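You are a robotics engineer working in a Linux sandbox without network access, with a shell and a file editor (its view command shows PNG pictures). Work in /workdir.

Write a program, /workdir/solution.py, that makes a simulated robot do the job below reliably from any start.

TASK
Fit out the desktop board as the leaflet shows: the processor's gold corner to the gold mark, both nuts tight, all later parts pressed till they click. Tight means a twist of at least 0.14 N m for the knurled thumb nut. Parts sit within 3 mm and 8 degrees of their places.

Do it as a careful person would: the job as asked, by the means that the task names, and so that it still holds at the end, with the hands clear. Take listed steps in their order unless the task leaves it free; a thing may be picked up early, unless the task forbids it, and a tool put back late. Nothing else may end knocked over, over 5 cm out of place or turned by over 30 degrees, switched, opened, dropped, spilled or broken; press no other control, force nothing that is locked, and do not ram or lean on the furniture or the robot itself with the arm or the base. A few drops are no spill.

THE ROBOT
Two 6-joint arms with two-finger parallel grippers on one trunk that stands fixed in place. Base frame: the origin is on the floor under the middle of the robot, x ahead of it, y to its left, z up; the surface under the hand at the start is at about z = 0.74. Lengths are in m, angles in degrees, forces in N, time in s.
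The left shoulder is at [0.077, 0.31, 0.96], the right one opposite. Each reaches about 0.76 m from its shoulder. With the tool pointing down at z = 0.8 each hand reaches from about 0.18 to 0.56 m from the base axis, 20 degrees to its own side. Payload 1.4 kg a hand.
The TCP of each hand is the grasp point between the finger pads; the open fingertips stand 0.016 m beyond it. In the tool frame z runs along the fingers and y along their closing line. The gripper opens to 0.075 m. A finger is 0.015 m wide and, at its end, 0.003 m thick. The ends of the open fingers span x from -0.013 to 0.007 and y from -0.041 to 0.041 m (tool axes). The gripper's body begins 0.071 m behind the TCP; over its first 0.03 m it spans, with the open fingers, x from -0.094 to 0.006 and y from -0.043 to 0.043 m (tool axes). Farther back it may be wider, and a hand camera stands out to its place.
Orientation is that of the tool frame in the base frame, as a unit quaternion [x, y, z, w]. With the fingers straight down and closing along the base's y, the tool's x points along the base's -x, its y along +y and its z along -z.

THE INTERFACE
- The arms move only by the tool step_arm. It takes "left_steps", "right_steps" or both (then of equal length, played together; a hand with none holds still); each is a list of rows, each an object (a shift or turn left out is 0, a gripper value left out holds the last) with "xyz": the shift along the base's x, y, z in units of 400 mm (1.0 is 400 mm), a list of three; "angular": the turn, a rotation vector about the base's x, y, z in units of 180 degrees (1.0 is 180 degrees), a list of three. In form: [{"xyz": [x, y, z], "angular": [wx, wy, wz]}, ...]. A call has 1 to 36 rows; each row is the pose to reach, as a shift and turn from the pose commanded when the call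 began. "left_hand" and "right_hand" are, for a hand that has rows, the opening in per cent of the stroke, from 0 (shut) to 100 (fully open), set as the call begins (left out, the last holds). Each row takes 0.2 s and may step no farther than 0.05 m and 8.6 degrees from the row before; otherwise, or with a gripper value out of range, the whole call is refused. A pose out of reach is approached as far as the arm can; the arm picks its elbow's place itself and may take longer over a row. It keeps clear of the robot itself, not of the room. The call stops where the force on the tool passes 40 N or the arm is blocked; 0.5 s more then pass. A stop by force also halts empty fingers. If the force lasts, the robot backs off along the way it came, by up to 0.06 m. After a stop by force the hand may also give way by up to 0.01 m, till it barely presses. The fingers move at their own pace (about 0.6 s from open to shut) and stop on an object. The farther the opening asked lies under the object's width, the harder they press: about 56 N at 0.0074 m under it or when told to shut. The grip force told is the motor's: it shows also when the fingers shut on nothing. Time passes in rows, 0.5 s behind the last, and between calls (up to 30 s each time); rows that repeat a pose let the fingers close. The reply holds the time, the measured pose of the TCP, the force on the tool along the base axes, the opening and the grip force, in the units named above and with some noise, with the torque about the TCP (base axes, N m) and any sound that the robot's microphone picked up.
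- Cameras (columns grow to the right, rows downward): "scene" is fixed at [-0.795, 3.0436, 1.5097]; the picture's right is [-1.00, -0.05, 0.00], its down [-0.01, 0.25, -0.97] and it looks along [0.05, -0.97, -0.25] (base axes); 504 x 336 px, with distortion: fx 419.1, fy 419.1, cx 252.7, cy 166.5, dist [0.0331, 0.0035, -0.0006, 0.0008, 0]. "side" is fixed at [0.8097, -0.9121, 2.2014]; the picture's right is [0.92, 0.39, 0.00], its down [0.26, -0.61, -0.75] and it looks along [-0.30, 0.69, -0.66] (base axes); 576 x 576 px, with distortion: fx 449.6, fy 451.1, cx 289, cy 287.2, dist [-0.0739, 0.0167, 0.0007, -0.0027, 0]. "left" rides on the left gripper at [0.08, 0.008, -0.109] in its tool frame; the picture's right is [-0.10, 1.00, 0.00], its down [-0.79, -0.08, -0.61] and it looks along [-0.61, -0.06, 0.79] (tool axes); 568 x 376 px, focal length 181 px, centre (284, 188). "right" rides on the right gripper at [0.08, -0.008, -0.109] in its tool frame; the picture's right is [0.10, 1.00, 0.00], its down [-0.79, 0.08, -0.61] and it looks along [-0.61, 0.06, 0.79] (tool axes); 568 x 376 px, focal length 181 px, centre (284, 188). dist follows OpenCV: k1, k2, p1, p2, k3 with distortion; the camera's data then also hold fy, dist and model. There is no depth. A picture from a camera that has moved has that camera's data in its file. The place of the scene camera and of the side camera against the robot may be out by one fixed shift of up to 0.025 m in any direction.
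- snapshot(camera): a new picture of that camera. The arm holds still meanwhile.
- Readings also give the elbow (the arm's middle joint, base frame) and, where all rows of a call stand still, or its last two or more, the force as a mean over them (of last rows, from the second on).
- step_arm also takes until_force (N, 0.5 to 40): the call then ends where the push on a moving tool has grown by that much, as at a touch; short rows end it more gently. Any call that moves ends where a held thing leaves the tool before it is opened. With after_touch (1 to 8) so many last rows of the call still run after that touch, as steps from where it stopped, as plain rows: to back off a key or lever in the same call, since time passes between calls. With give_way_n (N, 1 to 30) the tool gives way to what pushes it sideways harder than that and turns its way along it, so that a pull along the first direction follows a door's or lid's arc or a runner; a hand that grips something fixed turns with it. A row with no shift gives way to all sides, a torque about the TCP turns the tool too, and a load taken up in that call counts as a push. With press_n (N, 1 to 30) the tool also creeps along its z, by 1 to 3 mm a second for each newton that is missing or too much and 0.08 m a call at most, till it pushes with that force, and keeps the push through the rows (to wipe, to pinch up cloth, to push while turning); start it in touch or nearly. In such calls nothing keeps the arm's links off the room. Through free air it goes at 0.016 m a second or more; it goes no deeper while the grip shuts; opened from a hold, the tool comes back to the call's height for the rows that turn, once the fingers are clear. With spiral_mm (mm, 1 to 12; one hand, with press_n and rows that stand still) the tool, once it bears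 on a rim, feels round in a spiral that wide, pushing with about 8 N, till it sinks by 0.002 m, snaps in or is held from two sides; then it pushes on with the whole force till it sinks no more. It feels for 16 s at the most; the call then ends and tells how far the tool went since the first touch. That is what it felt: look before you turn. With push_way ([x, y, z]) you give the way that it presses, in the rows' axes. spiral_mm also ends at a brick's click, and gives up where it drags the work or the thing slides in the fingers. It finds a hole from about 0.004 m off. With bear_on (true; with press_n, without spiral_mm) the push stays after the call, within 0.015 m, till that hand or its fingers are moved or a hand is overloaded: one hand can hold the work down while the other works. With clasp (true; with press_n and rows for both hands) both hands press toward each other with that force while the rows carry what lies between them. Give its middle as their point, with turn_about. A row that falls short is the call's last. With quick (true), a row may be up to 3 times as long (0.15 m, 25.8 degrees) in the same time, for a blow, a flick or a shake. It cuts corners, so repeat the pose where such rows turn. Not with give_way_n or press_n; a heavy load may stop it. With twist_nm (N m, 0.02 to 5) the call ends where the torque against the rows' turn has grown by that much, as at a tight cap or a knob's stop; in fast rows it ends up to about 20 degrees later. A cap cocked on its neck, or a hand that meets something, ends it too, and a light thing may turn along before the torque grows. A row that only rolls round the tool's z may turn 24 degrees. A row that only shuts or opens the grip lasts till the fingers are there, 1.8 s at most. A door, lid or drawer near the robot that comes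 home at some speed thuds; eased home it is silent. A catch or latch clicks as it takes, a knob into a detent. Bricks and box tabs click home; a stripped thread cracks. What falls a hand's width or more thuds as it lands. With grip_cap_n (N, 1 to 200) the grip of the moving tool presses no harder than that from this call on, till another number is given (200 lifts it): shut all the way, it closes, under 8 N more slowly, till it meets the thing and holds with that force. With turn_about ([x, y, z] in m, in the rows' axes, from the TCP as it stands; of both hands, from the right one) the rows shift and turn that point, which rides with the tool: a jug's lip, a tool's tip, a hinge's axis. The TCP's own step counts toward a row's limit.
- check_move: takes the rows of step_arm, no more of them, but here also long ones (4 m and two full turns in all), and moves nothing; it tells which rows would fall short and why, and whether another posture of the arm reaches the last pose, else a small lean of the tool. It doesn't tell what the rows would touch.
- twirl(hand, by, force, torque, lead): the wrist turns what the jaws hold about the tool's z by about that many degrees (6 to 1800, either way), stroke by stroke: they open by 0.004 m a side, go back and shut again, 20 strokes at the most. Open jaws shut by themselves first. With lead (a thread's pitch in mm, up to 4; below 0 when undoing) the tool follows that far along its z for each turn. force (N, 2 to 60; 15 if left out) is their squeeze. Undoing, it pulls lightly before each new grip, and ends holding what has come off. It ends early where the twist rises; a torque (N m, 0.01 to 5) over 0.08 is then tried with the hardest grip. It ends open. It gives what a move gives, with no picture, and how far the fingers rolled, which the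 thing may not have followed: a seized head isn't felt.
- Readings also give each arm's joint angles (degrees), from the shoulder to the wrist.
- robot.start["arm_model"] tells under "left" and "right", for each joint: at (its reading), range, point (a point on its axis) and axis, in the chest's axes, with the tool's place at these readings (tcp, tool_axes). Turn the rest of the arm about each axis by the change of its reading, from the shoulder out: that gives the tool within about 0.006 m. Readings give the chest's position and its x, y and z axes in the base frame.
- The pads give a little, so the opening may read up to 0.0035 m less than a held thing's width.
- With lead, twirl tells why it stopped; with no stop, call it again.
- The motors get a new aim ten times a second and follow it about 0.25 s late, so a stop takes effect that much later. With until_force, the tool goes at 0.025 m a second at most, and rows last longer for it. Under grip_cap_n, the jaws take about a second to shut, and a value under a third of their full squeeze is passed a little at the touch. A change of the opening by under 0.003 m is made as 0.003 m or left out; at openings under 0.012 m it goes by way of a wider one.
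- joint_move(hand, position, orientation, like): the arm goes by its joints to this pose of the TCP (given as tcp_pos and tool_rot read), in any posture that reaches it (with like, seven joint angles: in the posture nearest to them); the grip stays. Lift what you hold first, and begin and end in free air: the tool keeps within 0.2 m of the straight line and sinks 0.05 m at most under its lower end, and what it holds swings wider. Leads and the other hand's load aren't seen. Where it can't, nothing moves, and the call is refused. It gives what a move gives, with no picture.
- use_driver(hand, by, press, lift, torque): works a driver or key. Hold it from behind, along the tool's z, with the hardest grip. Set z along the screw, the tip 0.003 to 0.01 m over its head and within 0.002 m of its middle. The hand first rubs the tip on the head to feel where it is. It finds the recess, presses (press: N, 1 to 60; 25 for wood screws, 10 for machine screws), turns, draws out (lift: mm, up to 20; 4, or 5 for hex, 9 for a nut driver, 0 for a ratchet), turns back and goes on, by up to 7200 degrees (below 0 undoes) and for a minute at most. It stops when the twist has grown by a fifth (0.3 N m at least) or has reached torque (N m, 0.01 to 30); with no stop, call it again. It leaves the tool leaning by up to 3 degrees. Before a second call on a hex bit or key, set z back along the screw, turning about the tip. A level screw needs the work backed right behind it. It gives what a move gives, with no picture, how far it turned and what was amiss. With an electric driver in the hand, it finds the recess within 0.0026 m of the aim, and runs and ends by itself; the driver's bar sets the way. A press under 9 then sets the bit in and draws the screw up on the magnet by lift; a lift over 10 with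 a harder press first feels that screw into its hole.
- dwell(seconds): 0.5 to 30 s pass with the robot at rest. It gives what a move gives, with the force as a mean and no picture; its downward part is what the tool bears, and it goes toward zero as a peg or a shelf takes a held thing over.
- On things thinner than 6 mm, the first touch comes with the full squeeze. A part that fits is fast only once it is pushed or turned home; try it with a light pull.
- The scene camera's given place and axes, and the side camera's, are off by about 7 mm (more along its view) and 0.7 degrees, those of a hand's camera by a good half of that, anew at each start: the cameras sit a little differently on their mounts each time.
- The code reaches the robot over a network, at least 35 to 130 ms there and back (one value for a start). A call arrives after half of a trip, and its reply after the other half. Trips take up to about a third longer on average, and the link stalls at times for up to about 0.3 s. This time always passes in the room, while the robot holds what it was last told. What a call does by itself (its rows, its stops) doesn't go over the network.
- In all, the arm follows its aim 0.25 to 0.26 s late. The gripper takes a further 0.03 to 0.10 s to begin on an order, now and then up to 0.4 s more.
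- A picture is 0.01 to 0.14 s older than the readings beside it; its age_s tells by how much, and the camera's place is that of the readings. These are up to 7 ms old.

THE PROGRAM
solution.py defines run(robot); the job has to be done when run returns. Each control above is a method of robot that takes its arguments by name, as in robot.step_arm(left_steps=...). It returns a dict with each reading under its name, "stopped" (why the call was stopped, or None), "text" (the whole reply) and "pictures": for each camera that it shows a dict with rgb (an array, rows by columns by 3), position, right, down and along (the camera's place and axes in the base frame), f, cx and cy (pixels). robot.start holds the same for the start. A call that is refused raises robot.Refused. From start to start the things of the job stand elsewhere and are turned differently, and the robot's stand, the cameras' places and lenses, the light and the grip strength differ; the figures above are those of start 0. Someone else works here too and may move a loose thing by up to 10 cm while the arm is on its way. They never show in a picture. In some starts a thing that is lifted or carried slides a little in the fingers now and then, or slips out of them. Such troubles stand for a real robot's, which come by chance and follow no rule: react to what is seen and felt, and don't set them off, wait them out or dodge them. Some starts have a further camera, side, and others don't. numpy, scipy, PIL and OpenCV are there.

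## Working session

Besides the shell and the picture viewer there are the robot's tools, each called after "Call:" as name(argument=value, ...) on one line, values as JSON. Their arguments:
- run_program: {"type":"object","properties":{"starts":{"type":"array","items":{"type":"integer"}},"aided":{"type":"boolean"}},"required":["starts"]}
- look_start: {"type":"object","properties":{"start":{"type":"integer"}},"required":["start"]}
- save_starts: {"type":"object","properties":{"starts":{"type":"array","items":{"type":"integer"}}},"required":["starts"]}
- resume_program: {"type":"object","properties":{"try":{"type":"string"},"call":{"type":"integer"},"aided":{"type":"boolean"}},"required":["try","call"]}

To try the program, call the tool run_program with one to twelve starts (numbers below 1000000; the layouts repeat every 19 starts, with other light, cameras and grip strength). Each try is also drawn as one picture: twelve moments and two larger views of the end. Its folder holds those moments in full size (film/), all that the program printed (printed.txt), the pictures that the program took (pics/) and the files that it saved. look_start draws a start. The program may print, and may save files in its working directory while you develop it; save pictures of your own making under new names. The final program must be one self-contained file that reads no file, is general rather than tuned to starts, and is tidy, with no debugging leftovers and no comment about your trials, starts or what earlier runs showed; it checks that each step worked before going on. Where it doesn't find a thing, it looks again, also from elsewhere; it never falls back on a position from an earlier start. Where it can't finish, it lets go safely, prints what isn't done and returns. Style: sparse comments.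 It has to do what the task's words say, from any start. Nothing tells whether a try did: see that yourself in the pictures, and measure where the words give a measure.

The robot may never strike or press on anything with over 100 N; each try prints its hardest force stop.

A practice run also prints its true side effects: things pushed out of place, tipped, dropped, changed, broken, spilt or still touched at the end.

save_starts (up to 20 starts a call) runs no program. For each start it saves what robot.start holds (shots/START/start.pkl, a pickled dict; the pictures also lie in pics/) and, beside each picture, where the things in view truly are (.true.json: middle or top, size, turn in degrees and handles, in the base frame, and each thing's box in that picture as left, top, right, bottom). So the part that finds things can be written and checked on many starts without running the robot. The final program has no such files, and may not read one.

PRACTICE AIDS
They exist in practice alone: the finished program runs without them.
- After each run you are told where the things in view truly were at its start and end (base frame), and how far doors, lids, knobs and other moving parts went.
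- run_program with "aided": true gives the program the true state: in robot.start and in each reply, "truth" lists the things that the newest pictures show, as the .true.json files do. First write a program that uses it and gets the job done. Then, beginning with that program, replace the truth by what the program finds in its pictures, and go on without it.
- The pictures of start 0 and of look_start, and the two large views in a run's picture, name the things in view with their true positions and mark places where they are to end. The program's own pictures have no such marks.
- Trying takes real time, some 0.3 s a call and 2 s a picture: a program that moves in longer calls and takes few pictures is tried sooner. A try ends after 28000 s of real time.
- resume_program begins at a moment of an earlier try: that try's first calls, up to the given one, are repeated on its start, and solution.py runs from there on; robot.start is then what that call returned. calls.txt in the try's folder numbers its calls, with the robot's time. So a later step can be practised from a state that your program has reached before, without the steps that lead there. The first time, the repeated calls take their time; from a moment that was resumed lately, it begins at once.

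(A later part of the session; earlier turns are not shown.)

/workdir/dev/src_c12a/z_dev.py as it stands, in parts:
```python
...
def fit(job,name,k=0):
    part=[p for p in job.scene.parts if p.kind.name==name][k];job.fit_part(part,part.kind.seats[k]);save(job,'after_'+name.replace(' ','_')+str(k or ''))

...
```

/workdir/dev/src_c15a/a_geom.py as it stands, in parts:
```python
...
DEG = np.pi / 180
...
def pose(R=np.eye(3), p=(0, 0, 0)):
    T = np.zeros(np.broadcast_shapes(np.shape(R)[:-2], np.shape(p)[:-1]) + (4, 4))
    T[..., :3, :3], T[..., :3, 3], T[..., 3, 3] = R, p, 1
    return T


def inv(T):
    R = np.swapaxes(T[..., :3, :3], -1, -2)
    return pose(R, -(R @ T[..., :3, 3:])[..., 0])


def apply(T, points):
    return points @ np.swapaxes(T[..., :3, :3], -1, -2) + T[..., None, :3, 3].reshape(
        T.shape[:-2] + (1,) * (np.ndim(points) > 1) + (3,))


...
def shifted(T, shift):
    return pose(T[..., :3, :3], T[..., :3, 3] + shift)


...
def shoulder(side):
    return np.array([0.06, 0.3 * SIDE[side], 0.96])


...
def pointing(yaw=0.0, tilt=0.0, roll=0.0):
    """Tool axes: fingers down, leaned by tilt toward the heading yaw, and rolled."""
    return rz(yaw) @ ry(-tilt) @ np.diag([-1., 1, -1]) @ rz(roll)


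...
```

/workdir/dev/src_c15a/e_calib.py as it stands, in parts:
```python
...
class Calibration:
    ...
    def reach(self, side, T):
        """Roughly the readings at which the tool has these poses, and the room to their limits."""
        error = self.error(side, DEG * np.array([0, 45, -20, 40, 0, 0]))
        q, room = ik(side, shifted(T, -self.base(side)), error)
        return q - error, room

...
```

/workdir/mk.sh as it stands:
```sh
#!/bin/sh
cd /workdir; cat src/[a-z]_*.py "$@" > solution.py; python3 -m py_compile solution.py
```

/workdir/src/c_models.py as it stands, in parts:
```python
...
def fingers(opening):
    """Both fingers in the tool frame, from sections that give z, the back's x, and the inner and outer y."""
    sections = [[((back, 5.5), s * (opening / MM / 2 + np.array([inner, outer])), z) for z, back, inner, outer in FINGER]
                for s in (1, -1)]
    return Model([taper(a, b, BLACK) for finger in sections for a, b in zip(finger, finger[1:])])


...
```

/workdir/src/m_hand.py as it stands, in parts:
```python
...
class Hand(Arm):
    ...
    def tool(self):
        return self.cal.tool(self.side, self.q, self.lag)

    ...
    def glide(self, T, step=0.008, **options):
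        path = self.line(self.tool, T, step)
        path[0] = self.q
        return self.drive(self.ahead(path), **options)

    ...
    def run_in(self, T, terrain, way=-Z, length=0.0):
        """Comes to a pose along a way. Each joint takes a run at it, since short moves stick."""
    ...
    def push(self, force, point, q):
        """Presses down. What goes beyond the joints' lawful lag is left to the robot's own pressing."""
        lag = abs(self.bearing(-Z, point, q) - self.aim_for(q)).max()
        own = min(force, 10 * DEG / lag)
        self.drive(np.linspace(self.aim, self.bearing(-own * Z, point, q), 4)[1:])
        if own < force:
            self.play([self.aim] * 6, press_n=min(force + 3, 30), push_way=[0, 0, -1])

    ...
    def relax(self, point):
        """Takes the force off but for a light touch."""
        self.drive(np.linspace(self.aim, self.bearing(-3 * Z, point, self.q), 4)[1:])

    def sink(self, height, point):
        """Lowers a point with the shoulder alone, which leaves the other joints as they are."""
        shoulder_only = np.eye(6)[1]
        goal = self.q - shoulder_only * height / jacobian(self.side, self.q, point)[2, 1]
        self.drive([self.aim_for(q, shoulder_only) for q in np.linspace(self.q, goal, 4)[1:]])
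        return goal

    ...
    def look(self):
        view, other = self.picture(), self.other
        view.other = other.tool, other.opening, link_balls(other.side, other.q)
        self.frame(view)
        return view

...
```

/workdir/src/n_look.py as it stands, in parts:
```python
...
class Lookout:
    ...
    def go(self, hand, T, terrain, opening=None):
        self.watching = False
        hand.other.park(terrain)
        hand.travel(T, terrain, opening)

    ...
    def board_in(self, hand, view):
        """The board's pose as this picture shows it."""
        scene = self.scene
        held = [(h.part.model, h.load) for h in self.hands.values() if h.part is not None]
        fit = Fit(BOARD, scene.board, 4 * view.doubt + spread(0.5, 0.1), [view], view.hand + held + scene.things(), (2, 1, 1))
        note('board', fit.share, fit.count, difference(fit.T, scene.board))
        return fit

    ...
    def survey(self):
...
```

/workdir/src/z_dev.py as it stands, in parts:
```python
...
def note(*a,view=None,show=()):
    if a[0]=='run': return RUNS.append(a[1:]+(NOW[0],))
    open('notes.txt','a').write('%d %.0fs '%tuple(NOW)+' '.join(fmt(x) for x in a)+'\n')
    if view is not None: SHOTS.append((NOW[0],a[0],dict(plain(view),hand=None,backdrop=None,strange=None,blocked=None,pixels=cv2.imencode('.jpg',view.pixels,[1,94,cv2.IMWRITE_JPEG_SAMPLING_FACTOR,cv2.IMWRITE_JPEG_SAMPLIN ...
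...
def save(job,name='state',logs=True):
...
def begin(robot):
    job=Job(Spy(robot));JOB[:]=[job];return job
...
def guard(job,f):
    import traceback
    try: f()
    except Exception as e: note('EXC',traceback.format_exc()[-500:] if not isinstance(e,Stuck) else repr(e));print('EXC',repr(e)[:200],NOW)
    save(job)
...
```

```bash
cd /workdir && cat src/f_arm.py src/d_track.py src/z_dev.py
```

```text
# ---------------------------------------------------------------- driving the arms

FRICTION = DEG * np.array([[0.38, 0.485, 0.28, 0.75, 0.64, 0.66], [0, 0.091, 0.131, 0.29, 0, 0]])
SAG = -DEG * np.array([0, 0.016, 0.041, 0.15, 1, 0])
STIFFNESS = np.array([66, 66, 66, 30, 9, 9.])


def friction(side, q):
    """The middle and the half width of the band of aims that leave the joints at rest."""
    load = weight_torque(side, q)
    return SAG * load, FRICTION[0] + FRICTION[1] * abs(load)


def read_pose(reply, side):
    return pose(Rotation.from_quat(reply[side + '_tool_rot']).as_matrix(), reply[side + '_tcp_pos'])


def nominal_mount(side):
    s = SIDE[side]
    axes = [[-0.0976 * s, -0.78687, -0.60936], [0.99523, -0.0769 * s, -0.0601 * s], [0.00043 * s, -0.61231, 0.79062]]
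    return pose(Rotation.from_matrix(axes).as_matrix(), (0.08, 0.008 * s, -0.109))


def read_angles(reply, side):
    """The joint readings, sharpened by the finer reading of the tool's position."""
    a, s = np.array(reply[side + '_joint angles']) * DEG, SIDE[side]
    q = np.array([-s * a[0], a[1], a[3] - np.pi / 2, a[4], s * (a[5] - np.pi / 2), -s * a[6]])
    J = jacobian(side, q)[:3]
    return q + J.T @ np.linalg.solve(J @ J.T + 0.01 * np.eye(3), reply[side + '_tcp_pos'] - told_pose(side, q)[:3, 3])


class Arm:
    """One arm in the terms of its own readings: what it was told, and where it has got to."""

    BACKLASH = 0.15 * DEG

    def __init__(self, robot, side):
        self.robot, self.side = robot, side
        self.q = self.aim = read_angles(robot.start, side)
        self.lag, self.clicks, self.other, self.adrift = np.zeros(6), 0, None, False
        self.read(robot.start)

    def take(self, reply, path=()):
        """Takes a reply. A click counts one up, and a pop, with which a part comes out again, one down."""
        for sounds in re.findall('heard:(.*)', reply['text']):
            self.clicks += len(re.findall('click|snap', sounds)) - sounds.count('pop')
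        self.read(reply, path)
        self.other.read(reply)

    def read(self, reply, path=()):
        """Takes the readings. Which way each gear last turned is reckoned from the aims on the way."""
        q, last = read_angles(reply, self.side), self.q
        sag, band = friction(self.side, q)
        for aim in list(path) + [None]:
            now = q if aim is None else np.clip(last, aim - sag - band, aim - sag + band)
            if aim is None and len(path):
                now = np.where(abs(now - last) < 0.7 * DEG, np.where((now - last) * self.lag < 0, last, now), now)
            self.lag, last = np.clip(self.lag + (now - last) / self.BACKLASH, -1, 1), now
        self.q, self.reply = q, reply
        self.opening, self.force = reply[self.side + '_grip_width'], np.array(reply[self.side + '_ft_force'])

    def ramp(self, start, goal, pace=1.0):
        """Joint angles from start to goal in steps that one row allows."""
        ends = fk(self.side, np.linspace(start, goal, 9))
        length = norm(np.diff(ends[:, :3, 3], axis=0)).max() / 0.042
        angle = norm(rotvec(ends[1:, :3, :3] @ ends[:-1, :3, :3].transpose(0, 2, 1))).max() / (7.5 * DEG)
        rows = max(1, int(np.ceil(8 * max(length, angle, abs(goal - start).max() / (8 * 9 * DEG)) / pace)))
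        return list(np.linspace(start, goal, rows + 1)[1:])

    def play(self, path, opening=None, rest=2, **options):
        """Follows aims, and rests at the last so that the slow wrist arrives."""
        path = list(path) + [path[-1]] * rest
        for first in range(0, len(path), 36):
            part = np.array(path[first:first + 36])
            base = told_pose(self.side, self.aim)
            steps = [difference(T, base) for T in told_pose(self.side, part)]
            call = {self.side + '_steps': [{'xyz': list(s[:3] / 0.4), 'angular': list(s[3:] / np.pi)} for s in steps]}
            if opening is not None:
                call[self.side + '_hand'] = float(np.clip(opening / 0.075 * 100, 0, 100))
            reply = self.robot.step_arm(**call, **options)
            self.take(reply, part)
            self.aim, self.peak = part[-1], self.force
            if 'out of reach' in reply['text']:
                reply['stopped'] = reply['stopped'] or 'out of reach'
            if reply['stopped']:
                self.other.stay()
            if reply['stopped'] or 'press_n' in options:
                self.stay()
                break
        return reply

    def stay(self):
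        """Makes the present pose the commanded one, which is unknown after a press or a stop of either arm."""
        position, orientation, like = [self.reply[self.side + key] for key in ('_tcp_pos', '_tool_rot', '_joint angles')]
        self.aim, self.adrift = self.q, False
        try:
            self.take(self.robot.joint_move(hand=self.side, position=position, orientation=orientation, like=like))
        except self.robot.Refused:
            note('REFUSED stay')
            self.adrift = True

    def picture(self):
        shot = self.robot.snapshot(camera=self.side)['pictures'][self.side]
        return View(self.side, shot['rgb'], self.q, self.lag, self.opening)


# ---------------------------------------------------------------- fitting a model to pictures

class View:
    """One picture of a hand camera with the state of its arm."""

    def __init__(self, side, rgb, q, lag, opening):
        self.side, self.pixels, self.q, self.lag, self.opening = side, rgb, q, lag, opening
        self.camera = self.tool = self.doubt = self.board = self.other = self.backdrop = self.strange = None
        self.hand = []
        self.gain = np.ones(3, np.float32)
        self.blocked = np.zeros((HEIGHT, WIDTH), np.uint8)

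    def crop(self, frame):
        return self.pixels[frame[1]:frame[3], frame[0]:frame[2]].astype(np.float32) / self.gain


def sample(image, points):
    flat = points.reshape(len(points), -1, 2).astype(np.float32)
    values = cv2.remap(image, flat[..., 0], flat[..., 1], cv2.INTER_LINEAR, borderMode=cv2.BORDER_REPLICATE)
    return values.reshape(points.shape[:-1] + image.shape[2:])


def surroundings(real, cover, scale=1.0):
    """The picture with the covered pixels filled in from around them."""
    known = cv2.erode((cover < 0.01).astype(np.float32), np.ones((2 * int(scale + 1) + 1,) * 2))
    total, weight = 1e-6 * real.mean((0, 1)), 1e-6
    for sigma, share in ((2.5 * scale, 1), (8 * scale, 0.02)):
        total = total + share * blur(real * known[..., None], sigma)
        weight = weight + share * blur(known, sigma)[..., None]
    return total / weight


def tint(colours, face, zoom, behind, real, usable):
    """Draws the face colours toward those in the picture."""
    rows = face.ravel()
    fine = lambda image: cv2.resize(image, face.shape[::-1], interpolation=cv2.INTER_NEAREST)
    area = np.bincount(rows, fine(usable.astype(np.float32)).ravel(), len(colours))[:, None] / zoom ** 2
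    fitted = colours.copy()
    for _ in range(3):
        miss = (real - blur(shrink(fitted[face], zoom) + behind, 0.6)) * usable[..., None]
        sums = np.stack([np.bincount(rows, fine(miss[..., c].copy()).ravel(), len(colours)) for c in range(3)], 1)
        fitted[1:] += ((1.3 * sums / zoom ** 2 + 1.5 * (colours - fitted)) / (area + 3))[1:]
    return fitted


class Edges:
    """Points on the visible edges of a model, each with its likeliest offsets in the picture."""

    STEP, HALF = 0.5, 6

    def __init__(self, view, model, T, others, reach, scale=1.0, adapt=False, most=500):
        self.camera, self.count = view.camera, 0
        frame = window(view.camera, apply(T, model.corners), reach + 6 * scale)
        if min(frame[2] - frame[0], frame[3] - frame[1]) < 8:
            return
        zoom = 3 if (frame[2] - frame[0]) * (frame[3] - frame[1]) < 16000 else 2
        colours, face, near, owner = render([(model, T)] + others, view.camera, frame, zoom)
        real, cover = view.crop(frame), shrink(owner >= 0, zoom)
        behind = (1 - cover)[..., None] * surroundings(real, cover, scale)
        if adapt:
            colours = tint(colours, face, zoom, behind, real, view.blocked[frame[1]:frame[3], frame[0]:frame[2]] == 0)
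        expected = blur(shrink(colours[face], zoom) + behind, 0.8 * scale)
        real = blur(real, 0.8 * np.sqrt(scale ** 2 - 0.6))
        kernel = np.ones((2 * zoom + 1,) * 2)
        own, rest = [cv2.dilate(near * mask, kernel)[zoom // 2::zoom, zoom // 2::zoom] for mask in (owner == 0, owner > 0)]
        usable = (own > 0) & (rest < own * 1.002) & (view.blocked[frame[1]:frame[3], frame[0]:frame[2]] == 0)
        usable[:3], usable[-3:], usable[:, :3], usable[:, -3:] = False, False, False, False
        at, normals = self.strongest(expected, usable, scale, most)
        self.count = len(at)
        if self.count:
            self.pixels, self.normals, self.scale = at + frame[:2], normals, scale
            depth = 1 / own[at[:, 1].astype(int), at[:, 0].astype(int)]
            self.points = apply(inv(T), view.camera[:3, 3] + rays(view.camera, self.pixels) * depth[:, None])
            self.match(expected, real, at, reach)

    @staticmethod
    def strongest(image, usable, scale, most):
        gx, gy = [cv2.Scharr(image, cv2.CV_32F, *d) / 32 for d in ((1, 0), (0, 1))]
        xx, yy, xy = (gx * gx).sum(2), (gy * gy).sum(2), (gx * gy).sum(2)
        strength = np.sqrt(xx + yy) * scale / np.sqrt(abs(image.mean(2)) + 20)
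        v, u = np.random.default_rng(0).permutation(np.argwhere(usable & (strength > 0.55)))[:12 * most].T
        at = np.c_[u, v].astype(float)
        if not len(at):
            return at, at
        angle = 0.5 * np.arctan2(2 * xy[v, u], xx[v, u] - yy[v, u])
        normals = np.c_[np.cos(angle), np.sin(angle)]
        keep = np.flatnonzero((strength[v, u] >= sample(strength, at + normals)) &
                              (strength[v, u] >= sample(strength, at - normals)))[:most]
        return at[keep], normals[keep]

    def match(self, expected, real, at, reach):
        step = self.STEP * self.scale
        n = int(np.ceil(reach / step)) + 1
        along = self.normals[:, ::-1] * (1, -1) * self.scale

        def profiles(image, half):
            line = at[:, None] + self.normals[:, None] * (np.arange(-half, half + 1) * step)[:, None]
            return sum(sample(image, line + k * along[:, None]) for k in (-1, 0, 1)) / 3

        weights = np.exp(-0.5 * (np.arange(-self.HALF, self.HALF + 1) / 3.2) ** 2).astype(np.float32)
        weights /= weights.sum()
        want = profiles(expected, self.HALF).transpose(0, 2, 1)
        seen = np.lib.stride_tricks.sliding_window_view(profiles(real, self.HALF + n), len(weights), 1)
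        want, seen = want - (want @ weights)[..., None], seen - (seen @ weights)[..., None]
        power = ((want ** 2) @ weights).sum(1)[:, None]
        score = np.einsum('nck,nsck->ns', want * weights, seen) / np.sqrt(
            power * (((seen ** 2) @ weights).sum(2) + 0.06 * power + 6))
        left, middle, right = score[:, :-2], score[:, 1:-1], score[:, 2:]
        peaks = np.where((middle >= left) & (middle > right), middle, 0)
        offsets = (np.arange(1 - n, n) + 0.5 * (right - left) / np.maximum(2 * middle - left - right, 1e-6)) * step
        best = np.argsort(-peaks, 1)[:, :3]
        self.offsets = np.take_along_axis(offsets, best, 1)
        self.quality = np.clip((np.take_along_axis(peaks, best, 1) - 0.4) / 0.5, 0, 1) ** 2

    def linearise(self, T):
        """Present offsets of the points, and their change with a step of the model."""
        world = apply(T, self.points)
        local = (world - self.camera[:3, 3]) @ self.camera[:3, :3]
        ray = local[:, :2] / local[:, 2:]
        slope = np.c_[self.normals, -(self.normals * ray).sum(1)] * FOCAL / local[:, 2:] @ self.camera[:3, :3].T
        offsets = ((ray * FOCAL + CENTRE - self.pixels) * self.normals).sum(1)
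        return offsets, np.c_[slope, np.cross(world - T[:3, 3], slope)]


class Fit:
    """The pose that best fits the edges, its covariance, and the share of edges that agree."""

    def __init__(self, model, prior, covariance, views, others=(), rounds=(1, 1), start=None, most=500):
        self.T, self.covariance = (prior if start is None else start), covariance
        self.information, self.share, self.count = np.zeros((6, 6)), 0.0, 0
        precision = np.linalg.inv(covariance)
        for k, scale in enumerate(rounds):
            reach = scale * (6 if k == 0 or scale > 1 else 3)
            sets = [Edges(v, model, self.T, list(others(v) if callable(others) else others), reach, scale,
                          scale == 1 and (k > 0 or len(rounds) == 1), most) for v in views]
            sets = [e for e in sets if e.count]
            if not sets:
                return
            self.solve(sets, prior, precision, scale, reach / 2)

    def solve(self, sets, prior, precision, scale, width):
        offsets, quality = np.vstack([e.offsets for e in sets]), np.vstack([e.quality for e in sets])
        for sigma in np.r_[np.geomspace(width, 0.45 * scale, 6), [0.45 * scale] * 2]:
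            now, J = [np.concatenate(a) for a in zip(*[e.linearise(self.T) for e in sets])]
            error = offsets - now[:, None]
            likely = quality * np.exp(-0.5 * (error / sigma) ** 2)
            likely /= likely.sum(1, keepdims=True) + 0.15
            weight = likely.sum(1)
            noise = (2.2 * sigma) ** 2
            self.information = (J.T * weight) @ J / noise
            self.covariance = np.linalg.inv(self.information + precision)
            pull = J.T @ (likely * error).sum(1) / noise + precision @ difference(prior, self.T)
            self.T = moved(self.T, self.covariance @ pull)
        self.share, self.count = weight.mean() * 1.15, weight.sum()


import pickle, time, os, traceback, resource
np.set_printoptions(precision=2, suppress=True, linewidth=170)
class Budget(BaseException): pass
BEGAN = time.time(); LIMIT = []; LOG = []; NOW = [0, 0]; SHOTS = []
class Spy:
    def __init__(s, robot, n=0): s._r, s.start, s.Refused, s.n = robot, robot.start, robot.Refused, n
    def __getattr__(s, name):
        def call(**kw):
            s.n += 1
            if LIMIT and s.n > LIMIT[0]: LIMIT.clear(); s.n -= 1; raise Budget()
            r = getattr(s._r, name)(**kw)
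            NOW[:] = s.n, r.get('t', NOW[1])
            t = ' | '.join(x for x in extra(r).split(' | ') if 'allow a turn' not in x and 'so far' not in x).replace('; the commanded pose is now the measured one','') if name != 'snapshot' else ''
            if t: note('!!', t[:300])
            LOG.append((s.n, name, {k: v for k, v in kw.items() if 'steps' not in k}, {k: v for k, v in r.items() if k != 'pictures'}))
            return r
        return call
    def __reduce__(s): return (int, (s.n,))
def extra(r):
    return ' | '.join(l for l in r['text'].split('\n') if not re.match(r'(t:|chest|(left|right)[_ ](tcp_pos|tool_rot|ft_|grip_w|finger_f|joint|elbow|mean))', l))
def plain(o): return {k: v for k, v in o.__dict__.items()}
import sys,types
def _register():
    m=sys.modules['sol']=types.ModuleType('sol');m.__dict__.update(globals())
    for c in list(globals().values()):
        if isinstance(c,type) and c.__module__==__name__: c.__module__='sol'
        if isinstance(c,types.FunctionType) and c.__module__==__name__: c.__module__='sol'
def dump(o,name): _register();pickle.dump(o,open(name,'wb'))
class _Load(pickle.Unpickler):
    def find_class(s,m,n): return globals()[n] if m in('sol','__main__') and n in globals() else super().find_class(m,n)
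def undump(name): _register();return _Load(open(name,'rb')).load()
def mmdeg(d): return np.r_[d[:3]*1e3,d[3:]/DEG]

def fmt(a):
    if isinstance(a,list) and a and isinstance(a[0],float): return ' '.join('%.1f'%x for x in a)+';'
    if isinstance(a,(list,tuple)): return '('+' '.join(fmt(x) for x in a)+')'
    if isinstance(a,np.ndarray):
        if a.shape==(4,4): return 'at%s z%s y%s'%((a[:3,3]*1e3).round().astype(int),a[:3,2].round(2),a[:3,1].round(2))
        if a.shape==(6,) and a.dtype.kind=='i': return ''.join('+' if x>0 else '-' for x in a)
        if a.shape==(6,): return str(mmdeg(a).round(1))
        return str((a*1e3).round(1))+'mm' if a.dtype.kind=='f' and abs(a).max()<.09 else str(a.round(2))
    if isinstance(a,(float,np.floating)): return '%.1fmm'%(a*1e3) if 0<abs(a)<.09 else '%.2f'%a if abs(a)<20 else '%.0f'%a
    return str(a)
RUNS=[]
def note(*a,view=None,show=()):
    if a[0]=='run': return RUNS.append(a[1:]+(NOW[0],))
    open('notes.txt','a').write('%d %.0fs '%tuple(NOW)+' '.join(fmt(x) for x in a)+'\n')
    if view is not None: SHOTS.append((NOW[0],a[0],dict(plain(view),hand=None,backdrop=None,strange=None,blocked=None,pixels=cv2.imencode('.jpg',view.pixels,[1,94,cv2.IMWRITE_JPEG_SAMPLING_FACTOR,cv2.IMWRITE_JPEG_SAMPLING_FACTOR_444])[1]),[([k.name for k in JOB[0].kinds if k.model is m],T) for m,T in show]))
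JOB=[]
def save(job,name='state',logs=True):
    lib=job.library;job.library={};sc=job.scene
    if sc:
        for v in sc.views: v.backdrop=v.strange=None
        keep=sc.views,sc.floor;sc.floor=None
        if name!='after_survey': sc.views=[]
    dump(job,name+'.pkl');job.library=lib
    if sc: sc.views,sc.floor=keep
    if SHOTS or LOG: dump((SHOTS,LOG,RUNS),'log_%05d.pkl'%NOW[0]);SHOTS.clear();LOG.clear();RUNS.clear()
    note('saved',name,'cpu %.0f'%time.process_time(),'rss %d'%(resource.getrusage(0).ru_maxrss>>10))
def logs(run,a=0,b=99999):
    import glob
    out=[[],[],[]];first=0
    for f in sorted(glob.glob(glob.glob('/workdir/runs/%s*'%run)[0]+'/log_*.pkl')):
        last=int(f[-9:-4])
        if last>=a and first<=b:
            for o,x in zip(out,undump(f)): o+=x
        first=last
    return out
def resume(robot,path):
    KINDS=leaflet();job=undump(path);spy=Spy(robot,job.hands['left'].robot);JOB[:]=[job]
    for h in job.hands.values(): h.robot=spy
    for k in job.kinds:
        new=[n for st in KINDS for n in st if n.name==k.name][0];k.__dict__.update(new.__dict__)
    for p in job.scene.parts: p.model=p.kind.model
    job.scene.floor=Terrain([(BOARD,job.scene.board)]+job.scene.pads)
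    for h in job.hands.values(): h.__dict__.setdefault('adrift',False)
    return job
def begin(robot):
    job=Job(Spy(robot));JOB[:]=[job];return job
def shot(view,name): cv2.imwrite(name+'.png',view.pixels[::-1,::-1,::-1])

def guard(job,f):
    import traceback
    try: f()
    except Exception as e: note('EXC',traceback.format_exc()[-500:] if not isinstance(e,Stuck) else repr(e));print('EXC',repr(e)[:200],NOW)
    save(job)
def nth(job,name,k):
    kind=[q for q in job.kinds if q.name==name][0];return [p for p in job.scene.parts if p.kind is kind][k]

def whole(job,names=None,skip=(),budget=210,minutes=85):
    res=[]
    for step in job.steps:
        parts=[p for p in job.scene.parts if p.kind in step]
        for part in parts+parts[:1]*bool(step[0].stop):
            kind=part.kind;k=[p for p in parts if p.kind is kind].index(part)
            if names and not any(kind.name.startswith(n) for n in names) and part.state!='seated':
                job.scene.walls.append((kind.model,job.scene.board@part.seat));continue
            if part.fast or kind.name in skip or time.time()>BEGAN+minutes*60: continue
            note('=====',kind.name,k);t=NOW[0];LIMIT[:]=[t+budget+(160 if kind.stop else 0)]
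            try: job.fit_part(part)
            except (Exception,Budget) as e: note('EXC',traceback.format_exc()[-600:] if not isinstance(e,(Stuck,Budget)) else repr(e))
            LIMIT.clear();ok=part.fast or job.waits(part);res.append('%s:%d'%(kind.name[:4] if ok else kind.name[:4].upper(),NOW[0]-t))
            if not ok:
                note('FAILED',kind.name)
                for h in job.hands.values():
                    if h.part is not None:
                        try: h.glide(shifted(h.tool,.02*Z));job.lay_down(h)
                        except Exception as e:
                            note('DROPPED',repr(e))
                            if h.part is not None: h.part.lose(None);h.part=None
                            h.grip(.075)
                if kind.name=='cooler': skip=skip+('thumb nut','fan')
                if kind.name=='thumb nut': skip=skip+('thumb nut',)
            save(job,'after_'+kind.name.replace(' ','_')+str(k or ''),False)
    job.withdraw();note('RESULT',' '.join(res));print(' '.join(res));save(job)
```

```bash
cd /workdir && for d in runs/039*; do echo $d $(grep saved $d/notes.txt | tail -1); done; cat src/c_models.py | sed -n 1,75p; nproc; free -m
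```

```text
runs/039_start57 1321 3148s saved state cpu 368 rss 880
runs/039_start58 1608 3403s saved state cpu 461 rss 793
runs/039_start59 1497 3352s saved state cpu 390 rss 841
runs/039_start60 1582 3323s saved state cpu 467 rss 836
runs/039_start64 1545 2968s saved state cpu 377 rss 855
runs/039_start65 39 93s saved after_survey cpu 24 rss 324
runs/039_start66 1523 3413s saved state cpu 404 rss 813
runs/039_start67 188 426s saved after_cooler cpu 88 rss 757
runs/039_start69 1175 2827s saved state cpu 353 rss 817
runs/039_start70 1428 3366s saved state cpu 391 rss 836
runs/039_start71 1513 3258s saved state cpu 491 rss 828
runs/039_start73 1493 2986s saved state cpu 343 rss 861

# ---------------------------------------------------------------- the board and its parts

WHITE, BLACK, SLIT = (185, 185, 178), (52, 52, 54), (40, 40, 40)
SILVER, STEEL, GREY = (165, 168, 170), (130, 132, 136), (92, 94, 100)
GOLD, RED, GREEN = (190, 150, 60), (175, 58, 55), (65, 130, 88)
BLUE, MAT, PINK, WOOD = (48, 76, 130), (65, 104, 131), (190, 152, 162), (190, 162, 115)
GROUNDS = np.float32([MAT, PINK, WOOD])
TABLE_Z, BOARD_Z = 0.74, 0.754
SOCKET = (-48, -15)
STUDS = ((-48, 43), (-48, -73))


def rim(at, inner, wall, height, colour, gap=0):
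    x, y = np.divide(inner, 2)
    solids = [box(2 * (x + wall), (s * y, s * (y + wall)), height, colour, at) for s in (1, -1)]
    runs = [(gap / 2, y), (-y, -gap / 2)] if gap else [(-y, y)]
    return solids + [box((s * x, s * (x + wall)), run, height, colour, at) for s in (1, -1) for run in runs]


def tray(at, inner, wall, floor, height, colour, gap=0):
    return rim(at, inner, wall, (0, height), colour, gap) + [box(*inner, (0, floor), colour, at)]


def slot(at, outer, height, colour, wall=2.3):
    return [box(*outer, (0, height), colour, at),
            box(*np.subtract(outer, 2 * wall), (0, height + 0.03), np.multiply(colour, 0.3), at, False)]


def board_solids():
    solids = [box(244, 244, (-1.6, 0), BLUE), box(255, 255, (-14, -8.7), BLACK), box(23, 299, (-14, -10.5), BLACK)]
    solids += [disc((0, y), 9, (-11, -7.2), WHITE) for y in (-139.7, 139.7)]
    solids += [disc((x, y), 6, (0, 1.5), SILVER, hard=False) for x in (-116, 116) for y in (-116, 116)]
    solids += tray(SOCKET, (40.5, 40.5), 3, 3, 5.7, WHITE, 20) + tray((62, 38), (36.6, 36.6), 1.9, 1.5, 4, BLACK, 20)
    solids += tray((14, -20), (22.6, 80.7), 1.9, 2, 9, BLACK, 34) + [box(22, (22.3, 27.5), (0, 5.5), WHITE, (14, 0))]
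    solids += tray((104, 102), (12.8, 12.8), 2, 1, 4.3, WHITE)
    for y in (18, -48):
        solids += tray((-109, y), (14.6, 56.6), 1.8, 1, 3.5, BLACK, 26)
    for at, length in (((58, -14), 27.4), ((54, -70), 31.4), ((62, 98), 19.4), ((104, 66), 19.4), ((108, -50), 89.4)):
        solids += slot(at, (7.4, length), 6.2, WHITE, 1.8)
    solids += slot((18, 50), (8.1, 24.3), 8.5, BLACK, 2)
    for y, colour in ((106, WHITE), (96, BLACK), (86, WHITE), (76, BLACK)):
        solids += slot((-42, y), (138.2, 7.5), 6, colour, 2.4)
        solids += [box(5, 7.5, (0, 10.6), colour, (-42 + x, y)) for x in (-71.6, 71.6)]
    for at in STUDS:
        solids += [disc(at, 9, (0, 13.8), STEEL), disc(at, 5, (13.8, 31.5), SILVER)]
    for x, length, height in ((-16, 24, 27.6), (-46, 22, 15.6), (-72, 18, 29.6), (-96, 18, 25.6)):
        solids.append(box(length, 22, (0, height), SILVER, (x, -111)))
    for k in range(10):
        at = (-93.5, 38 - 13 * k)
        solids += [disc(at, 6.1, (0, 6.8), SILVER, sides=8), disc(at, 4.2, (0, 6.85), (160, 70, 75), 2, False, 8)]
    return solids + [prism([(-85, 28.5), (-85, 16), (-72.5, 16)], 2, (0, 0.05), GOLD, False)]


BOARD = Model(board_solids())


FOAMS = {'network card': ((3, -36), (38, 61), 27), 'wireless module': ((-61, -36), (17, 36), 23),
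         'start button': ((-104, -74), (16, 28), 15), 'security module': ((-123, -18), (16, 28), 15),
         'clock cell': ((75, -80), (12, 24), 20), 'video card': ((144, -6.5), (24, 116), 86)}


def rack_solids():
    solids = [box(318, 212, (0, 5), PINK)] + [box(150, 20, (5, 11), PINK, (-75, y)) for y in (34, 80)]
    for at, size, length in FOAMS.values():
        solids += [box(*size, (5, 11), PINK, at), box(2.8, length, (5, 11.03), SLIT, at, False)]
    return solids


RACK, PAD = Model(rack_solids()), Model([box(150, 212, (0, 5), PINK)])
TRUNK = [box(220, 900, (0, 1000), BLACK), box(326, 440, (0, 1050), BLACK)]
LEAFLET = Model([box((-8, 150), 430, (0, 12), WHITE), box((2, 150), 430, (0, 300), WHITE)])


def processor():
2
               total        used        free      shared  buff/cache   available
Mem:            3984         354        3619          13         255        3630
Swap:              0           0           0
```

```bash
cd /workdir && cat src/h_seek.py; cat x11.py; cat tools/dev.py | head -40
```

```text
# ---------------------------------------------------------------- finding a part's pose from a rough guess

class Pattern:
    """What a part looks like in one view, for rating many poses near a given one."""

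    def __init__(self, kind, T, view, others, reach):
        self.kind, self.camera, self.count = kind, view.camera, 0
        self.frame = frame = window(view.camera, apply(T, kind.model.corners), reach)
        if min(frame[2] - frame[0], frame[3] - frame[1]) < 12:
            return
        colours, face, near, _ = render([(kind.plain, T)], view.camera, frame)
        colours[0] = 400
        drawn = blur(shrink(colours[face], 2), 0.7)
        at, normals = Edges.strongest(drawn, np.ones(drawn.shape[:2], bool), 1, 200)
        if len(at) < 8:
            return
        depth = 1 / np.maximum(cv2.dilate(near, np.ones((7, 7)))[2 * at[:, 1].astype(int), 2 * at[:, 0].astype(int)], 1)
        edges = apply(inv(T), view.camera[:3, 3] + rays(view.camera, at + frame[:2]) * depth[:, None])
        doubled = np.c_[normals[:, 0] ** 2 - normals[:, 1] ** 2, 2 * normals[:, 0] * normals[:, 1]]
        weights = 1 / (np.exp(-norm(at[:, None] - at) ** 2 / 60) * (1.2 + doubled @ doubled.T)).sum(1) ** 0.7
        self.doubled, self.count = np.float32(doubled * weights[:, None] / weights.sum()), len(at)
        inside = np.argwhere(cv2.erode(np.uint8(face > 0), np.ones((3, 3))))
        inside = np.random.default_rng(0).permutation(inside if len(inside) else np.argwhere(face > 0))[:80]
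        faces = apply(inv(T), view.camera[:3, 3] + rays(view.camera, (inside[:, ::-1] - 0.5) / 2 + frame[:2]) / near[tuple(inside.T)][:, None])
        self.points = np.float32(np.vstack([edges, faces]).T)
        palette, self.shades = np.unique(kind.plain.colours[face[tuple(inside.T)] - 1], axis=0, return_inverse=True)
        self.read(view, others, palette)

    def read(self, view, others, palette):
        """Maps of the picture: the way its edges run, how well it goes with each colour, and what hides the part."""
        image, frame = view.crop(self.frame), self.frame
        gx, gy = [cv2.Scharr(blur(np.sqrt(image + 8), 0.7), cv2.CV_32F, *d) / 32 for d in ((1, 0), (0, 1))]
        xx, yy, xy = (gx * gx).sum(2), (gy * gy).sum(2), (gx * gy).sum(2)
        ways = np.dstack([xx - yy, 2 * xy]) / (xx + yy + 0.06)[..., None]
        seen = tones(blur(image, 0.6))
        alike = np.array([np.exp(likeness(seen, 0.8 * colour, 0.7, 0.35, 0.1) / 2) for colour in palette])
        alike -= alike.mean((1, 2), keepdims=True)
        front = render(others, view.camera, frame, 1)[2] + 1000 * np.float32(view.blocked[frame[1]:frame[3], frame[0]:frame[2]])
        border = ((1, 1), (1, 1))
        self.ways = [np.pad(w, border + ((0, 0),)) for w in (1.5 * blur(ways, 1.8), ways)]
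        self.alike, self.front = np.pad(alike, ((0, 0),) + border), np.pad(front, border)

    def rate(self, poses, fine):
        """How well the edges and colours agree, and the share of the edges that is in sight."""
        M, n = np.float32(inv(self.camera) @ poses), self.count
        local = M[:, :3, :3] @ self.points + M[:, :3, 3:]
        near = 1 / np.maximum(local[:, 2], 0.004)
        u, v = [np.clip(local[:, k] * near * FOCAL + np.float32(CENTRE[k] - self.frame[k] + 1.5), 0,
                        self.front.shape[1 - k] - 1).astype(np.int32) for k in (0, 1)]
        shown = self.front[v, u] < near * 1.005
        edges = np.einsum('pnk,nk->pn', self.ways[fine][v[:, :n], u[:, :n]], self.doubled)
        colours = self.alike[self.shades.ravel(), v[:, n:], u[:, n:]] * shown[:, n:]
        return np.array([(edges * shown[:, :n]).sum(1) + colours.mean(1) / 2, shown[:, :n] @ norm(self.doubled)])


def seek(kind, prior, narrow, wide, views, others):
    """The best fit of a part's pose. It most likely lies within the narrow covariance, else within the wide one.

    The fit's look tells how well it agrees with what is in sight, and seen how much of the part that is."""
    root, chance = np.linalg.cholesky(wide), np.random.default_rng(0)
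    place = lambda steps: pose(rotmat(steps @ root[3:].T) @ prior[:3, :3], prior[:3, 3] + steps @ root[:3].T)
    corners = kind.model.boxes.reshape(-1, 3)[::1 + len(kind.model.boxes) // 3]
    pixels = lambda poses: np.hstack([project(v.camera, apply(poses, corners)) for v in views])
    motion = (pixels(place(np.eye(6))) - pixels(prior[None])).reshape(6, -1)
    metric = 2 * motion @ motion.T / motion.shape[1]
    patterns = [Pattern(kind, prior, v, others(v), min(6 + 2 * np.sqrt(np.trace(metric)), 40)) for v in views]
    rated = lambda poses, fine: np.array([np.zeros((2, len(poses)))] + [p.rate(poses, fine) for p in patterns if p.count])

    def rate(steps, fine):
        agreement, seen = rated(place(steps), fine).sum(0) / len(views)
        return agreement - 0.25 * seen - 0.006 * (steps ** 2).sum(1)

    def distinct(steps, scores, apart, count):
        kept = []
        while len(kept) < count and np.isfinite(scores.max()):
            kept.append(scores.argmax())
            gaps = steps - steps[kept[-1]]
            scores = np.where(((gaps @ metric) * gaps).sum(1) < apart ** 2, -np.inf, scores)
        return steps[kept]

    steps = chance.normal(size=(1200, 6)) * np.linspace(0, 1.5, 1200)[:, None]
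    steps = distinct(steps, rate(steps, 0), 2, 30)
    for size, fine, count in ((1.3, 0, 30), (1, 0, 16), (0.7, 1, 16), (0.5, 1, 10), (0.35, 1, 10)):
        shakes = chance.normal(size=(len(steps), 20, 6)) @ np.linalg.cholesky(np.linalg.inv(metric / size ** 2 + 6 * np.eye(6))).T
        tries = steps[:, None] + shakes * np.minimum(np.arange(20) / 10, 1)[:, None]
        scores = rate(tries.reshape(-1, 6), fine).reshape(len(steps), -1)
        steps = distinct(tries[np.arange(len(steps)), scores.argmax(1)], scores.max(1), 1.2, count)
    scores = rate(steps, 1)
    fits = [Fit(kind.model, prior, wide, views, others, (1, 1), T) for T in place(steps[scores > scores.max() - 0.08][:2])]
    fits.append(Fit(kind.model, prior, narrow, views, others, (1, 1)))
    for fit in fits:
        agreement, seen = rated(fit.T[None], 1)[..., 0].T
        fit.look, fit.seen, fit.surprise = agreement.sum() / (seen.sum() + 0.08), seen.max(), fit is not fits[-1]
        fit.worth = rate(np.linalg.solve(root, difference(fit.T, prior))[None], 1)[0] + fit.share / 3 - 0.09 * fit.surprise
        fit.sure = fit.look > 0.33 and fit.look + fit.share / 2 > 0.72 + 0.1 * fit.surprise and fit.seen > 0.15
    return max(fits, key=lambda f: f.worth)


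def dot_up(kind, T, views, others):
    """The buzzer's pose, turned end for end if the pictures show its dot on the other end. Other parts stay as they are."""
    vote, model = 0, kind.model
    rings = np.array([r * rz(a * 30 * DEG)[0] for r in (0, 0.001, 0.002, 0.0042) for a in range(12)])
    for view, end in itertools.product(views * (kind.name == 'buzzer'), (1, -1)):
        points = apply(T, rings + model.middle + end * (model.high[2] - model.middle[2]) * Z)
        back, frame = view.camera[:3, 3] - points[0], window(view.camera, points, 2)
        facing = end * T[:3, 2] @ back / norm(back)
        if facing > 0.4 and in_sight(view, points, view.blocked).all():
            u, v = np.round(project(view.camera, points) - frame[:2]).astype(int).T
            if render(others(view), view.camera, frame, 1)[2][v, u].max() < 1 / apply(inv(view.camera), points)[:, 2].min():
                grey = view.crop(frame).mean(2)[v, u]
                vote += end * facing * np.clip(np.log(grey[:36].max() / np.median(grey[36:]) / 1.45), -0.2, 0.3)
                note('dot', end, facing, grey[:36].max(), np.median(grey[36:]))
    return T @ pose(rx(np.pi), 2 * model.middle) if vote < -0.04 else T
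def run(robot):
    job=begin(robot)
    guard(job,lambda:(job.survey(),save(job,'after_survey'),whole(job,('video','network'))))
exec(open('/workdir/tools/base.py').read());exec(open('/workdir/src/z_dev.py').read())
def note(*a,view=None,show=()):
    if a[0]!='run': print(' '.join(fmt(x) for x in a))
class NoRobot:
    start=None;Refused=Exception
def job_of(run,name='state'): return resume(NoRobot(),glob.glob('runs/%s*'%run)[0]+'/%s.pkl'%name)
def put(hand,T,opening=None):
    hand.q=hand.aim=hand.cal.readings(hand.side,T)
    if opening is not None: hand.opening=opening
def synth(job,camera,extra=()):
    th=job.scene.around()+list(extra)
    for h in job.hands.values():
        th+=[(fingers(h.opening),h.tool),(palm(h.opening),h.tool)]+([(h.part.model,h.load)] if h.part else [])
    th=[(m,T) for m,T in th if apply(inv(camera)@T,m.corners)[:,2].min()>0.003 or m is BOARD]
    c,f,n,o=render(th,camera,(0,0,568,376),1);c[0]=MAT
    return np.clip(c[f],0,255).astype(np.uint8)[::-1,::-1].copy()
```

```bash
cd /workdir && sed -n '/^FINGER/,$p' src/c_models.py; cat src/j_scene.py | sed -n 1,183p
```

```text
FINGER = ((14.6, -7, 0.05, 2.7), (-12.2, -30.5, 0.85, 7.5), (-54, -67.6, 3.5, 24.7), (-62, -75, 3.8, 25))


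def fingers(opening):
    """Both fingers in the tool frame, from sections that give z, the back's x, and the inner and outer y."""
    sections = [[((back, 5.5), s * (opening / MM / 2 + np.array([inner, outer])), z) for z, back, inner, outer in FINGER]
                for s in (1, -1)]
    return Model([taper(a, b, BLACK) for finger in sections for a, b in zip(finger, finger[1:])])


def palm(opening):
    """The gripper's body, the fingers' sliders and the wrist."""
    return Model([box((-94, 6), 88, (-101, -71), BLACK), box((-80, 6), opening / MM + 52, (-76, -60), BLACK),
                  box((-70, 14), 76, (-90, -76), BLACK), disc((-44, 0), 76, (-166, -100), BLACK)])


CAMERA_CASE = Model([box((66, 108), 46, (-140, -100), BLACK), box((0, 80), 24, (-170, -125), BLACK)])



# ---------------------------------------------------------------- what lies where

class Scene:
    def __init__(self, board, kinds, views):
        self.board, self.views = board, list(views)
        self.parts = [Part(kind, k) for kind in kinds for k in range(len(kind.seats))]
        self.yaws = np.arctan2(board[1, 0], board[0, 0]) + np.arange(-16, 16.1, 1) * DEG
        self.pads, self.walls = [], []
        self.find_ground()

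    def things(self, but=()):
        return [(p.model, p.T) for p in self.parts if p.T is not None and p.state != 'held' and p not in but]

    def around(self, but=()):
        return [(BOARD, self.board)] + self.pads + self.things(but)

    def terrain(self, but=()):
        return Terrain(self.around(but) + self.walls)

    def loose(self, but):
        """The room beside the parts that a touch would shift or topple."""
        return Terrain(self.things([p for p in self.parts if p is but or p.state == 'seated']), 0)

    def covered(self, view):
        return view.blocked | outline_mask(view.camera, bodies_of([(BOARD, self.board)] + view.hand + self.walls), 1)

    def backdrop(self, view):
        """The pixels that show the hand, the board or what is beyond the table."""
        if view.backdrop is None:
            sight = rays(view.camera, np.stack(np.indices((HEIGHT, WIDTH), np.float32)[::-1], -1))
            ground = view.camera[:3, 3] + sight * ((TABLE_Z - view.camera[2, 3]) / np.minimum(sight[..., 2:], -1e-6))
            ground = (ground - self.board[:3, 3]) @ self.board[:3, :2]
            within = lambda low, high: ((ground > low) & (ground < high)).all(-1)
            pads = outline_mask(view.camera, bodies_of(self.pads))
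            rim = np.ones((5, 5))
            zones = (within(self.mat[0] - 0.008, self.mat[1] + 0.008) & (cv2.erode(pads, rim) == 0), cv2.dilate(pads, rim) > 0,
                     ~within(self.mat[0] + 0.008, self.mat[1] - 0.008) & (cv2.erode(pads, rim) == 0))
            view.strange = strangeness(view, zones)
            view.backdrop = self.covered(view) | ~within(*self.table)
        return view.backdrop

    def hider(self, but=()):
        bodies, masks = bodies_of(self.things(but)), {}

        def hidden(view):
            if view not in masks:
                masks[view] = self.backdrop(view) | outline_mask(view.camera, bodies, 1)
            return masks[view]
        return hidden

    def grounds(self, views):
        """A chart of some views, with how much the mat, a pad and the bare table show at each place of it."""
        chart = Chart(views, TABLE_Z + 0.003, self.covered)
        seen = [tones(v.crop((0, 0, WIDTH, HEIGHT))) for v in views]
        mat, pink = [chart.blend([np.float32(likeness(s, colour * 0.9, 0.35, 0.2) > -4) for s in seen]) for colour in GROUNDS[:2]]
        return chart, mat, pink, [np.clip((-s[..., 2] - 0.135) / 0.06, -1, 1) for s in seen]

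    def find_pad(self, k, views, grounds):
        """Finds the rack on the left or the pad on the right, and with it the parts that come on it."""
        (chart, mat, pink, wood), model = grounds, (RACK, PAD)[k]
        local = (chart.points - self.board[:3, 3]) @ self.board[:3, :2]
        inside = ((local > self.mat[0] - 0.012) & (local < self.mat[1] + 0.012)).all(-1) & ((local[..., 1] < 0) == k)
        votes = np.where(inside, pink, 0) - mat - np.maximum(chart.blend(wood), 0)
        guesses = [best_place(chart, votes, self.yaws, [(*np.c_[model.low, model.high][:2], 1)])] + [T for _, T in self.pads[k:k + 1]]
        covariance = spread(np.array([4, 4, 0.5]), np.array([0.05, 0.05, 1.5]))
        clear = clearest(views, guesses[-1][:3, 3], 0.1, self.covered, 3)
        T = max((Fit(model, T, covariance, clear, lambda v: v.hand, (2, 1, 1)) for T in guesses), key=lambda f: f.share * f.count).T
        self.pads[k:k + 1] = [(model, T)]
        self.floor = Terrain([(BOARD, self.board)] + self.pads)
        for part in self.parts:
            if part.state == 'home' and part.home[0] == k:
                part.T = T @ pose(p=np.array(part.home[1]) * MM)

    def find_ground(self):
        """Finds the mat, the two pads on it and the leaflet behind."""
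        chart, mat, _, wood = grounds = self.grounds(self.views)
        local = (chart.points - self.board[:3, 3]) @ self.board[:3, :2]
        on_mat = morph(mat > 0.6, cv2.MORPH_OPEN, 0.008) & (abs(local) < (0.3, 0.5)).all(-1)
        low, high = self.mat = np.percentile(local[on_mat], (0.3, 99.7), axis=0)
        for k in (0, 1):
            self.find_pad(k, self.views, grounds)
        bodies = bodies_of(self.things())
        votes = np.maximum(chart.blend(wood, [outline_mask(v.camera, bodies, 3) for v in self.views]), 2 * mat - 1)
        votes *= (local[..., 0] > 0.125) & (abs(local[..., 1]) < 0.36)
        edge = [((-0.012, 0.05), (-0.235, 0.235), 1), ((0, 0.05), (-0.21, 0.21), -1)]
        self.walls.append((LEAFLET, best_place(chart, votes, self.yaws, edge)))
        self.table = low - (0.03, 0.03), high + (0.16, 0.012)
        self.on_table = ((local > self.table[0]) & (local < self.table[1])).all(-1)

    def level(self, places):
        return self.floor.height(places)

    def settle(self, kind, T):
        """Lets a part sink and tip till it rests on what lies under it."""
        for _ in range(2):
            points, middle = apply(T, kind.hull), apply(T, kind.model.middle)
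            slopes = np.c_[np.ones(len(points)), (points - middle)[:, 1::-1] * (1, -1)]
            step = linprog((1, 0, 0), -slopes, points[:, 2] - self.level(points), bounds=[(None, None)] + [(-0.2, 0.2)] * 2).x
            T = pose(rotmat([*step[1:], 0]), middle + step[0] * Z) @ shifted(T, -middle)
        return T

    def search(self, kind, views, place, reach, hidden, most=1):
        """The likeliest poses of a part within reach of a place, each with its score and the share of it that agrees."""
        views = clearest(views, place, kind.radius, hidden, 3)
        match = Match(kind.skin, views, place, 1.5 * kind.radius + reach, hidden)
        step = max(0.004, kind.radius / 5)
        offsets = np.arange(-int(reach / step), int(reach / step) + 1) * step
        at = place + np.array(list(itertools.product(offsets, offsets, [0])))
        at[:, 2] = np.minimum(self.level(at), TABLE_Z + 0.005)
        starts, odds, found = [], [], []
        for rest in kind.rests:
            turns = kind.turns if rest in ('up', 'down') else 1
            yaws = np.arange(0, 2 * np.pi / turns - 0.01, np.pi / 8) if turns else np.zeros(1)
            poses = kind.lying(rest, yaws[:, None], at)
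            score = match.rate(poses.reshape(-1, 4, 4))[0].reshape(len(yaws), -1)
            best = np.argsort(-score.max(1))[:4 + 2 * most]
            starts.append(poses[best, score.argmax(1)[best]])
            odds += [1 if rest in kind.usual else 0.8] * len(best)
        poses, scores = match.climb(np.vstack(starts), step / 2, np.pi / 16)
        for k in np.argsort(-scores * odds):
            if len(found) < most and all(kind.apart(poses[k], f[0])[1] > 25 * DEG for f in found):
                (score,), (area,) = match.rate(poses[[k]])
                (wider,), (wide_area,) = match.rate(poses[[k]], 1.35)
                score = (score - max(0, wider - score + 0.2 * (wide_area - area))) * odds[k]
                found.append((poses[k], score, score / (area + 0.05 * kind.radius ** 2)))
        return found

    def blobs(self, views, hidden):
        """The places on the table that show something unknown, each with its size, and how well each place is seen."""
        chart = Chart(views, TABLE_Z + 0.01, hidden)
        strange = chart.blend([v.strange for v in views]) * self.on_table
        return peaks(blur(strange, 1) > 0.45, chart, 0.0022, 0.009), chart

    def unexplained(self, views):
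        """The places on the mat that show something unknown, or that no view shows well."""
        found, chart = self.blobs(views, self.hider())
        local = (chart.points - self.board[:3, 3]) @ self.board[:3, :2]
        free = self.terrain().height(chart.points) < TABLE_Z + 0.012
        unseen = (chart.seen < 0.08) & free & ((local > self.mat[0]) & (local < self.mat[1])).all(-1) & (abs(local) > 0.13).any(-1)
        gaps = peaks(unseen, chart, 0.007, 0.06)
        return [place for place, size in found if size > 0.004][:5] + [place for place, _ in gaps][:4]

    def review(self, views, but):
        """Checks the loose parts that these views show well, and looks for those that have been moved."""
        moved_parts = []
        for part in self.parts:
            if views and part is not but and part.state == 'loose' and part.T is not None:
                hidden, view = self.hider([part]), views[0]
                if sharpness(view, part.middle) > 0.4 and in_sight(view, apply(part.T, part.kind.hull), hidden(view)).all():
                    if self.search(part.kind, views, part.middle, 0.006, hidden)[0][2] < 0.1:
                        moved_parts.append(part)
        for part in moved_parts:
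            note('gone', part.kind.name, part.middle)
            part.lose(part.middle)
        if views and any(part.T is None for part in self.parts):
            self.find([part for part in self.parts if part.T is None], views, 0.3)

    def find(self, parts, views, least=0.15):
        """Looks for parts all over the table. What explains the most is taken first."""
        for part in parts:
            part.T, part.trust = None, 0
        hidden, found = self.hider(), []
        for place, size in self.blobs(views, hidden)[0]:
            for kind in {p.kind: 0 for p in parts}:
                sizes = np.sort(kind.model.high - kind.model.low)
                if size > 0.12 * sizes[1]:
                    found.append((kind, *self.search(kind, views, place, 0.005 + 0.25 * kind.radius, hidden)[0], None))
        while found:
            best = max(found, key=lambda f: f[2] * max(f[3], 0))
            found = [f for f in found if f is not best]
            kind, T, score, share, judged = best
            place = apply(T, kind.model.middle)
            waiting = [p for p in parts if p.kind is kind and p.T is None and all(norm(place - d) > 0.012 for d in p.decoys)]
            if share < least or not waiting:
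                continue
            if judged is hidden:
                waiting[0].T, waiting[0].trust = T, share
                hidden = self.hider()
            elif all(norm(place - p.middle) > 0.4 * (kind.radius + p.kind.radius) or p.state == 'held'
                     for p in self.parts if p.T is not None):
                found.append((kind, *self.search(kind, views, place, 0.004, hidden)[0], hidden))
```

```bash
cd /workdir && cat > x13.py <<'E'
def run(robot):
    job=begin(robot)
    def f():
        job.survey();save(job,'after_survey')
        terrain=job.scene.terrain();hand=job.hands['right']
        spot=apply(job.scene.board,np.array([.025,-.088,0]))
        radial=np.arctan2(*(spot-shoulder('right'))[1::-1])
        for tilt,roll,op in((0,0,0),(20,0,0),(40,0,0),(-20,0,0),(-35,0,0),(25,90,0),(0,0,.03),(30,0,.03)):
            R=pointing(radial,tilt*DEG,roll*DEG);c=fingers(op).corners
            low=c[(c@R[2]).argmin()]
            T=pose(R,spot-R@(low*(1,0,1)));T[2,3]=spot[2]-(c@R[2]).min()
            if job.cal.reach('right',T)[1]<2*DEG: continue
            job.go(hand,shifted(T,.02*Z),terrain,op);job.look(hand)
            hand.run_in(shifted(T,.004*Z),terrain)
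            home=hand.sink(hand.tool[2,3]-T[2,3],spot)
            for F in(5,12):
                hand.push(F,spot,home)
                view=hand.look();fit=job.board_in(hand,view)
                L=inv(fit.T)@view.tool;p=apply(L,fingers(hand.opening).corners)
                note('TOUCH',tilt,roll,op,F,'%.2f'%(p[:,2].min()*1e3),'tilt',L[2,:3],fit.share,hand.force,view=view)
            hand.relax(spot);hand.glide(shifted(hand.tool,.02*Z))
    guard(job,f)
E
./mk.sh x13.py
```

```text
(no output)
```

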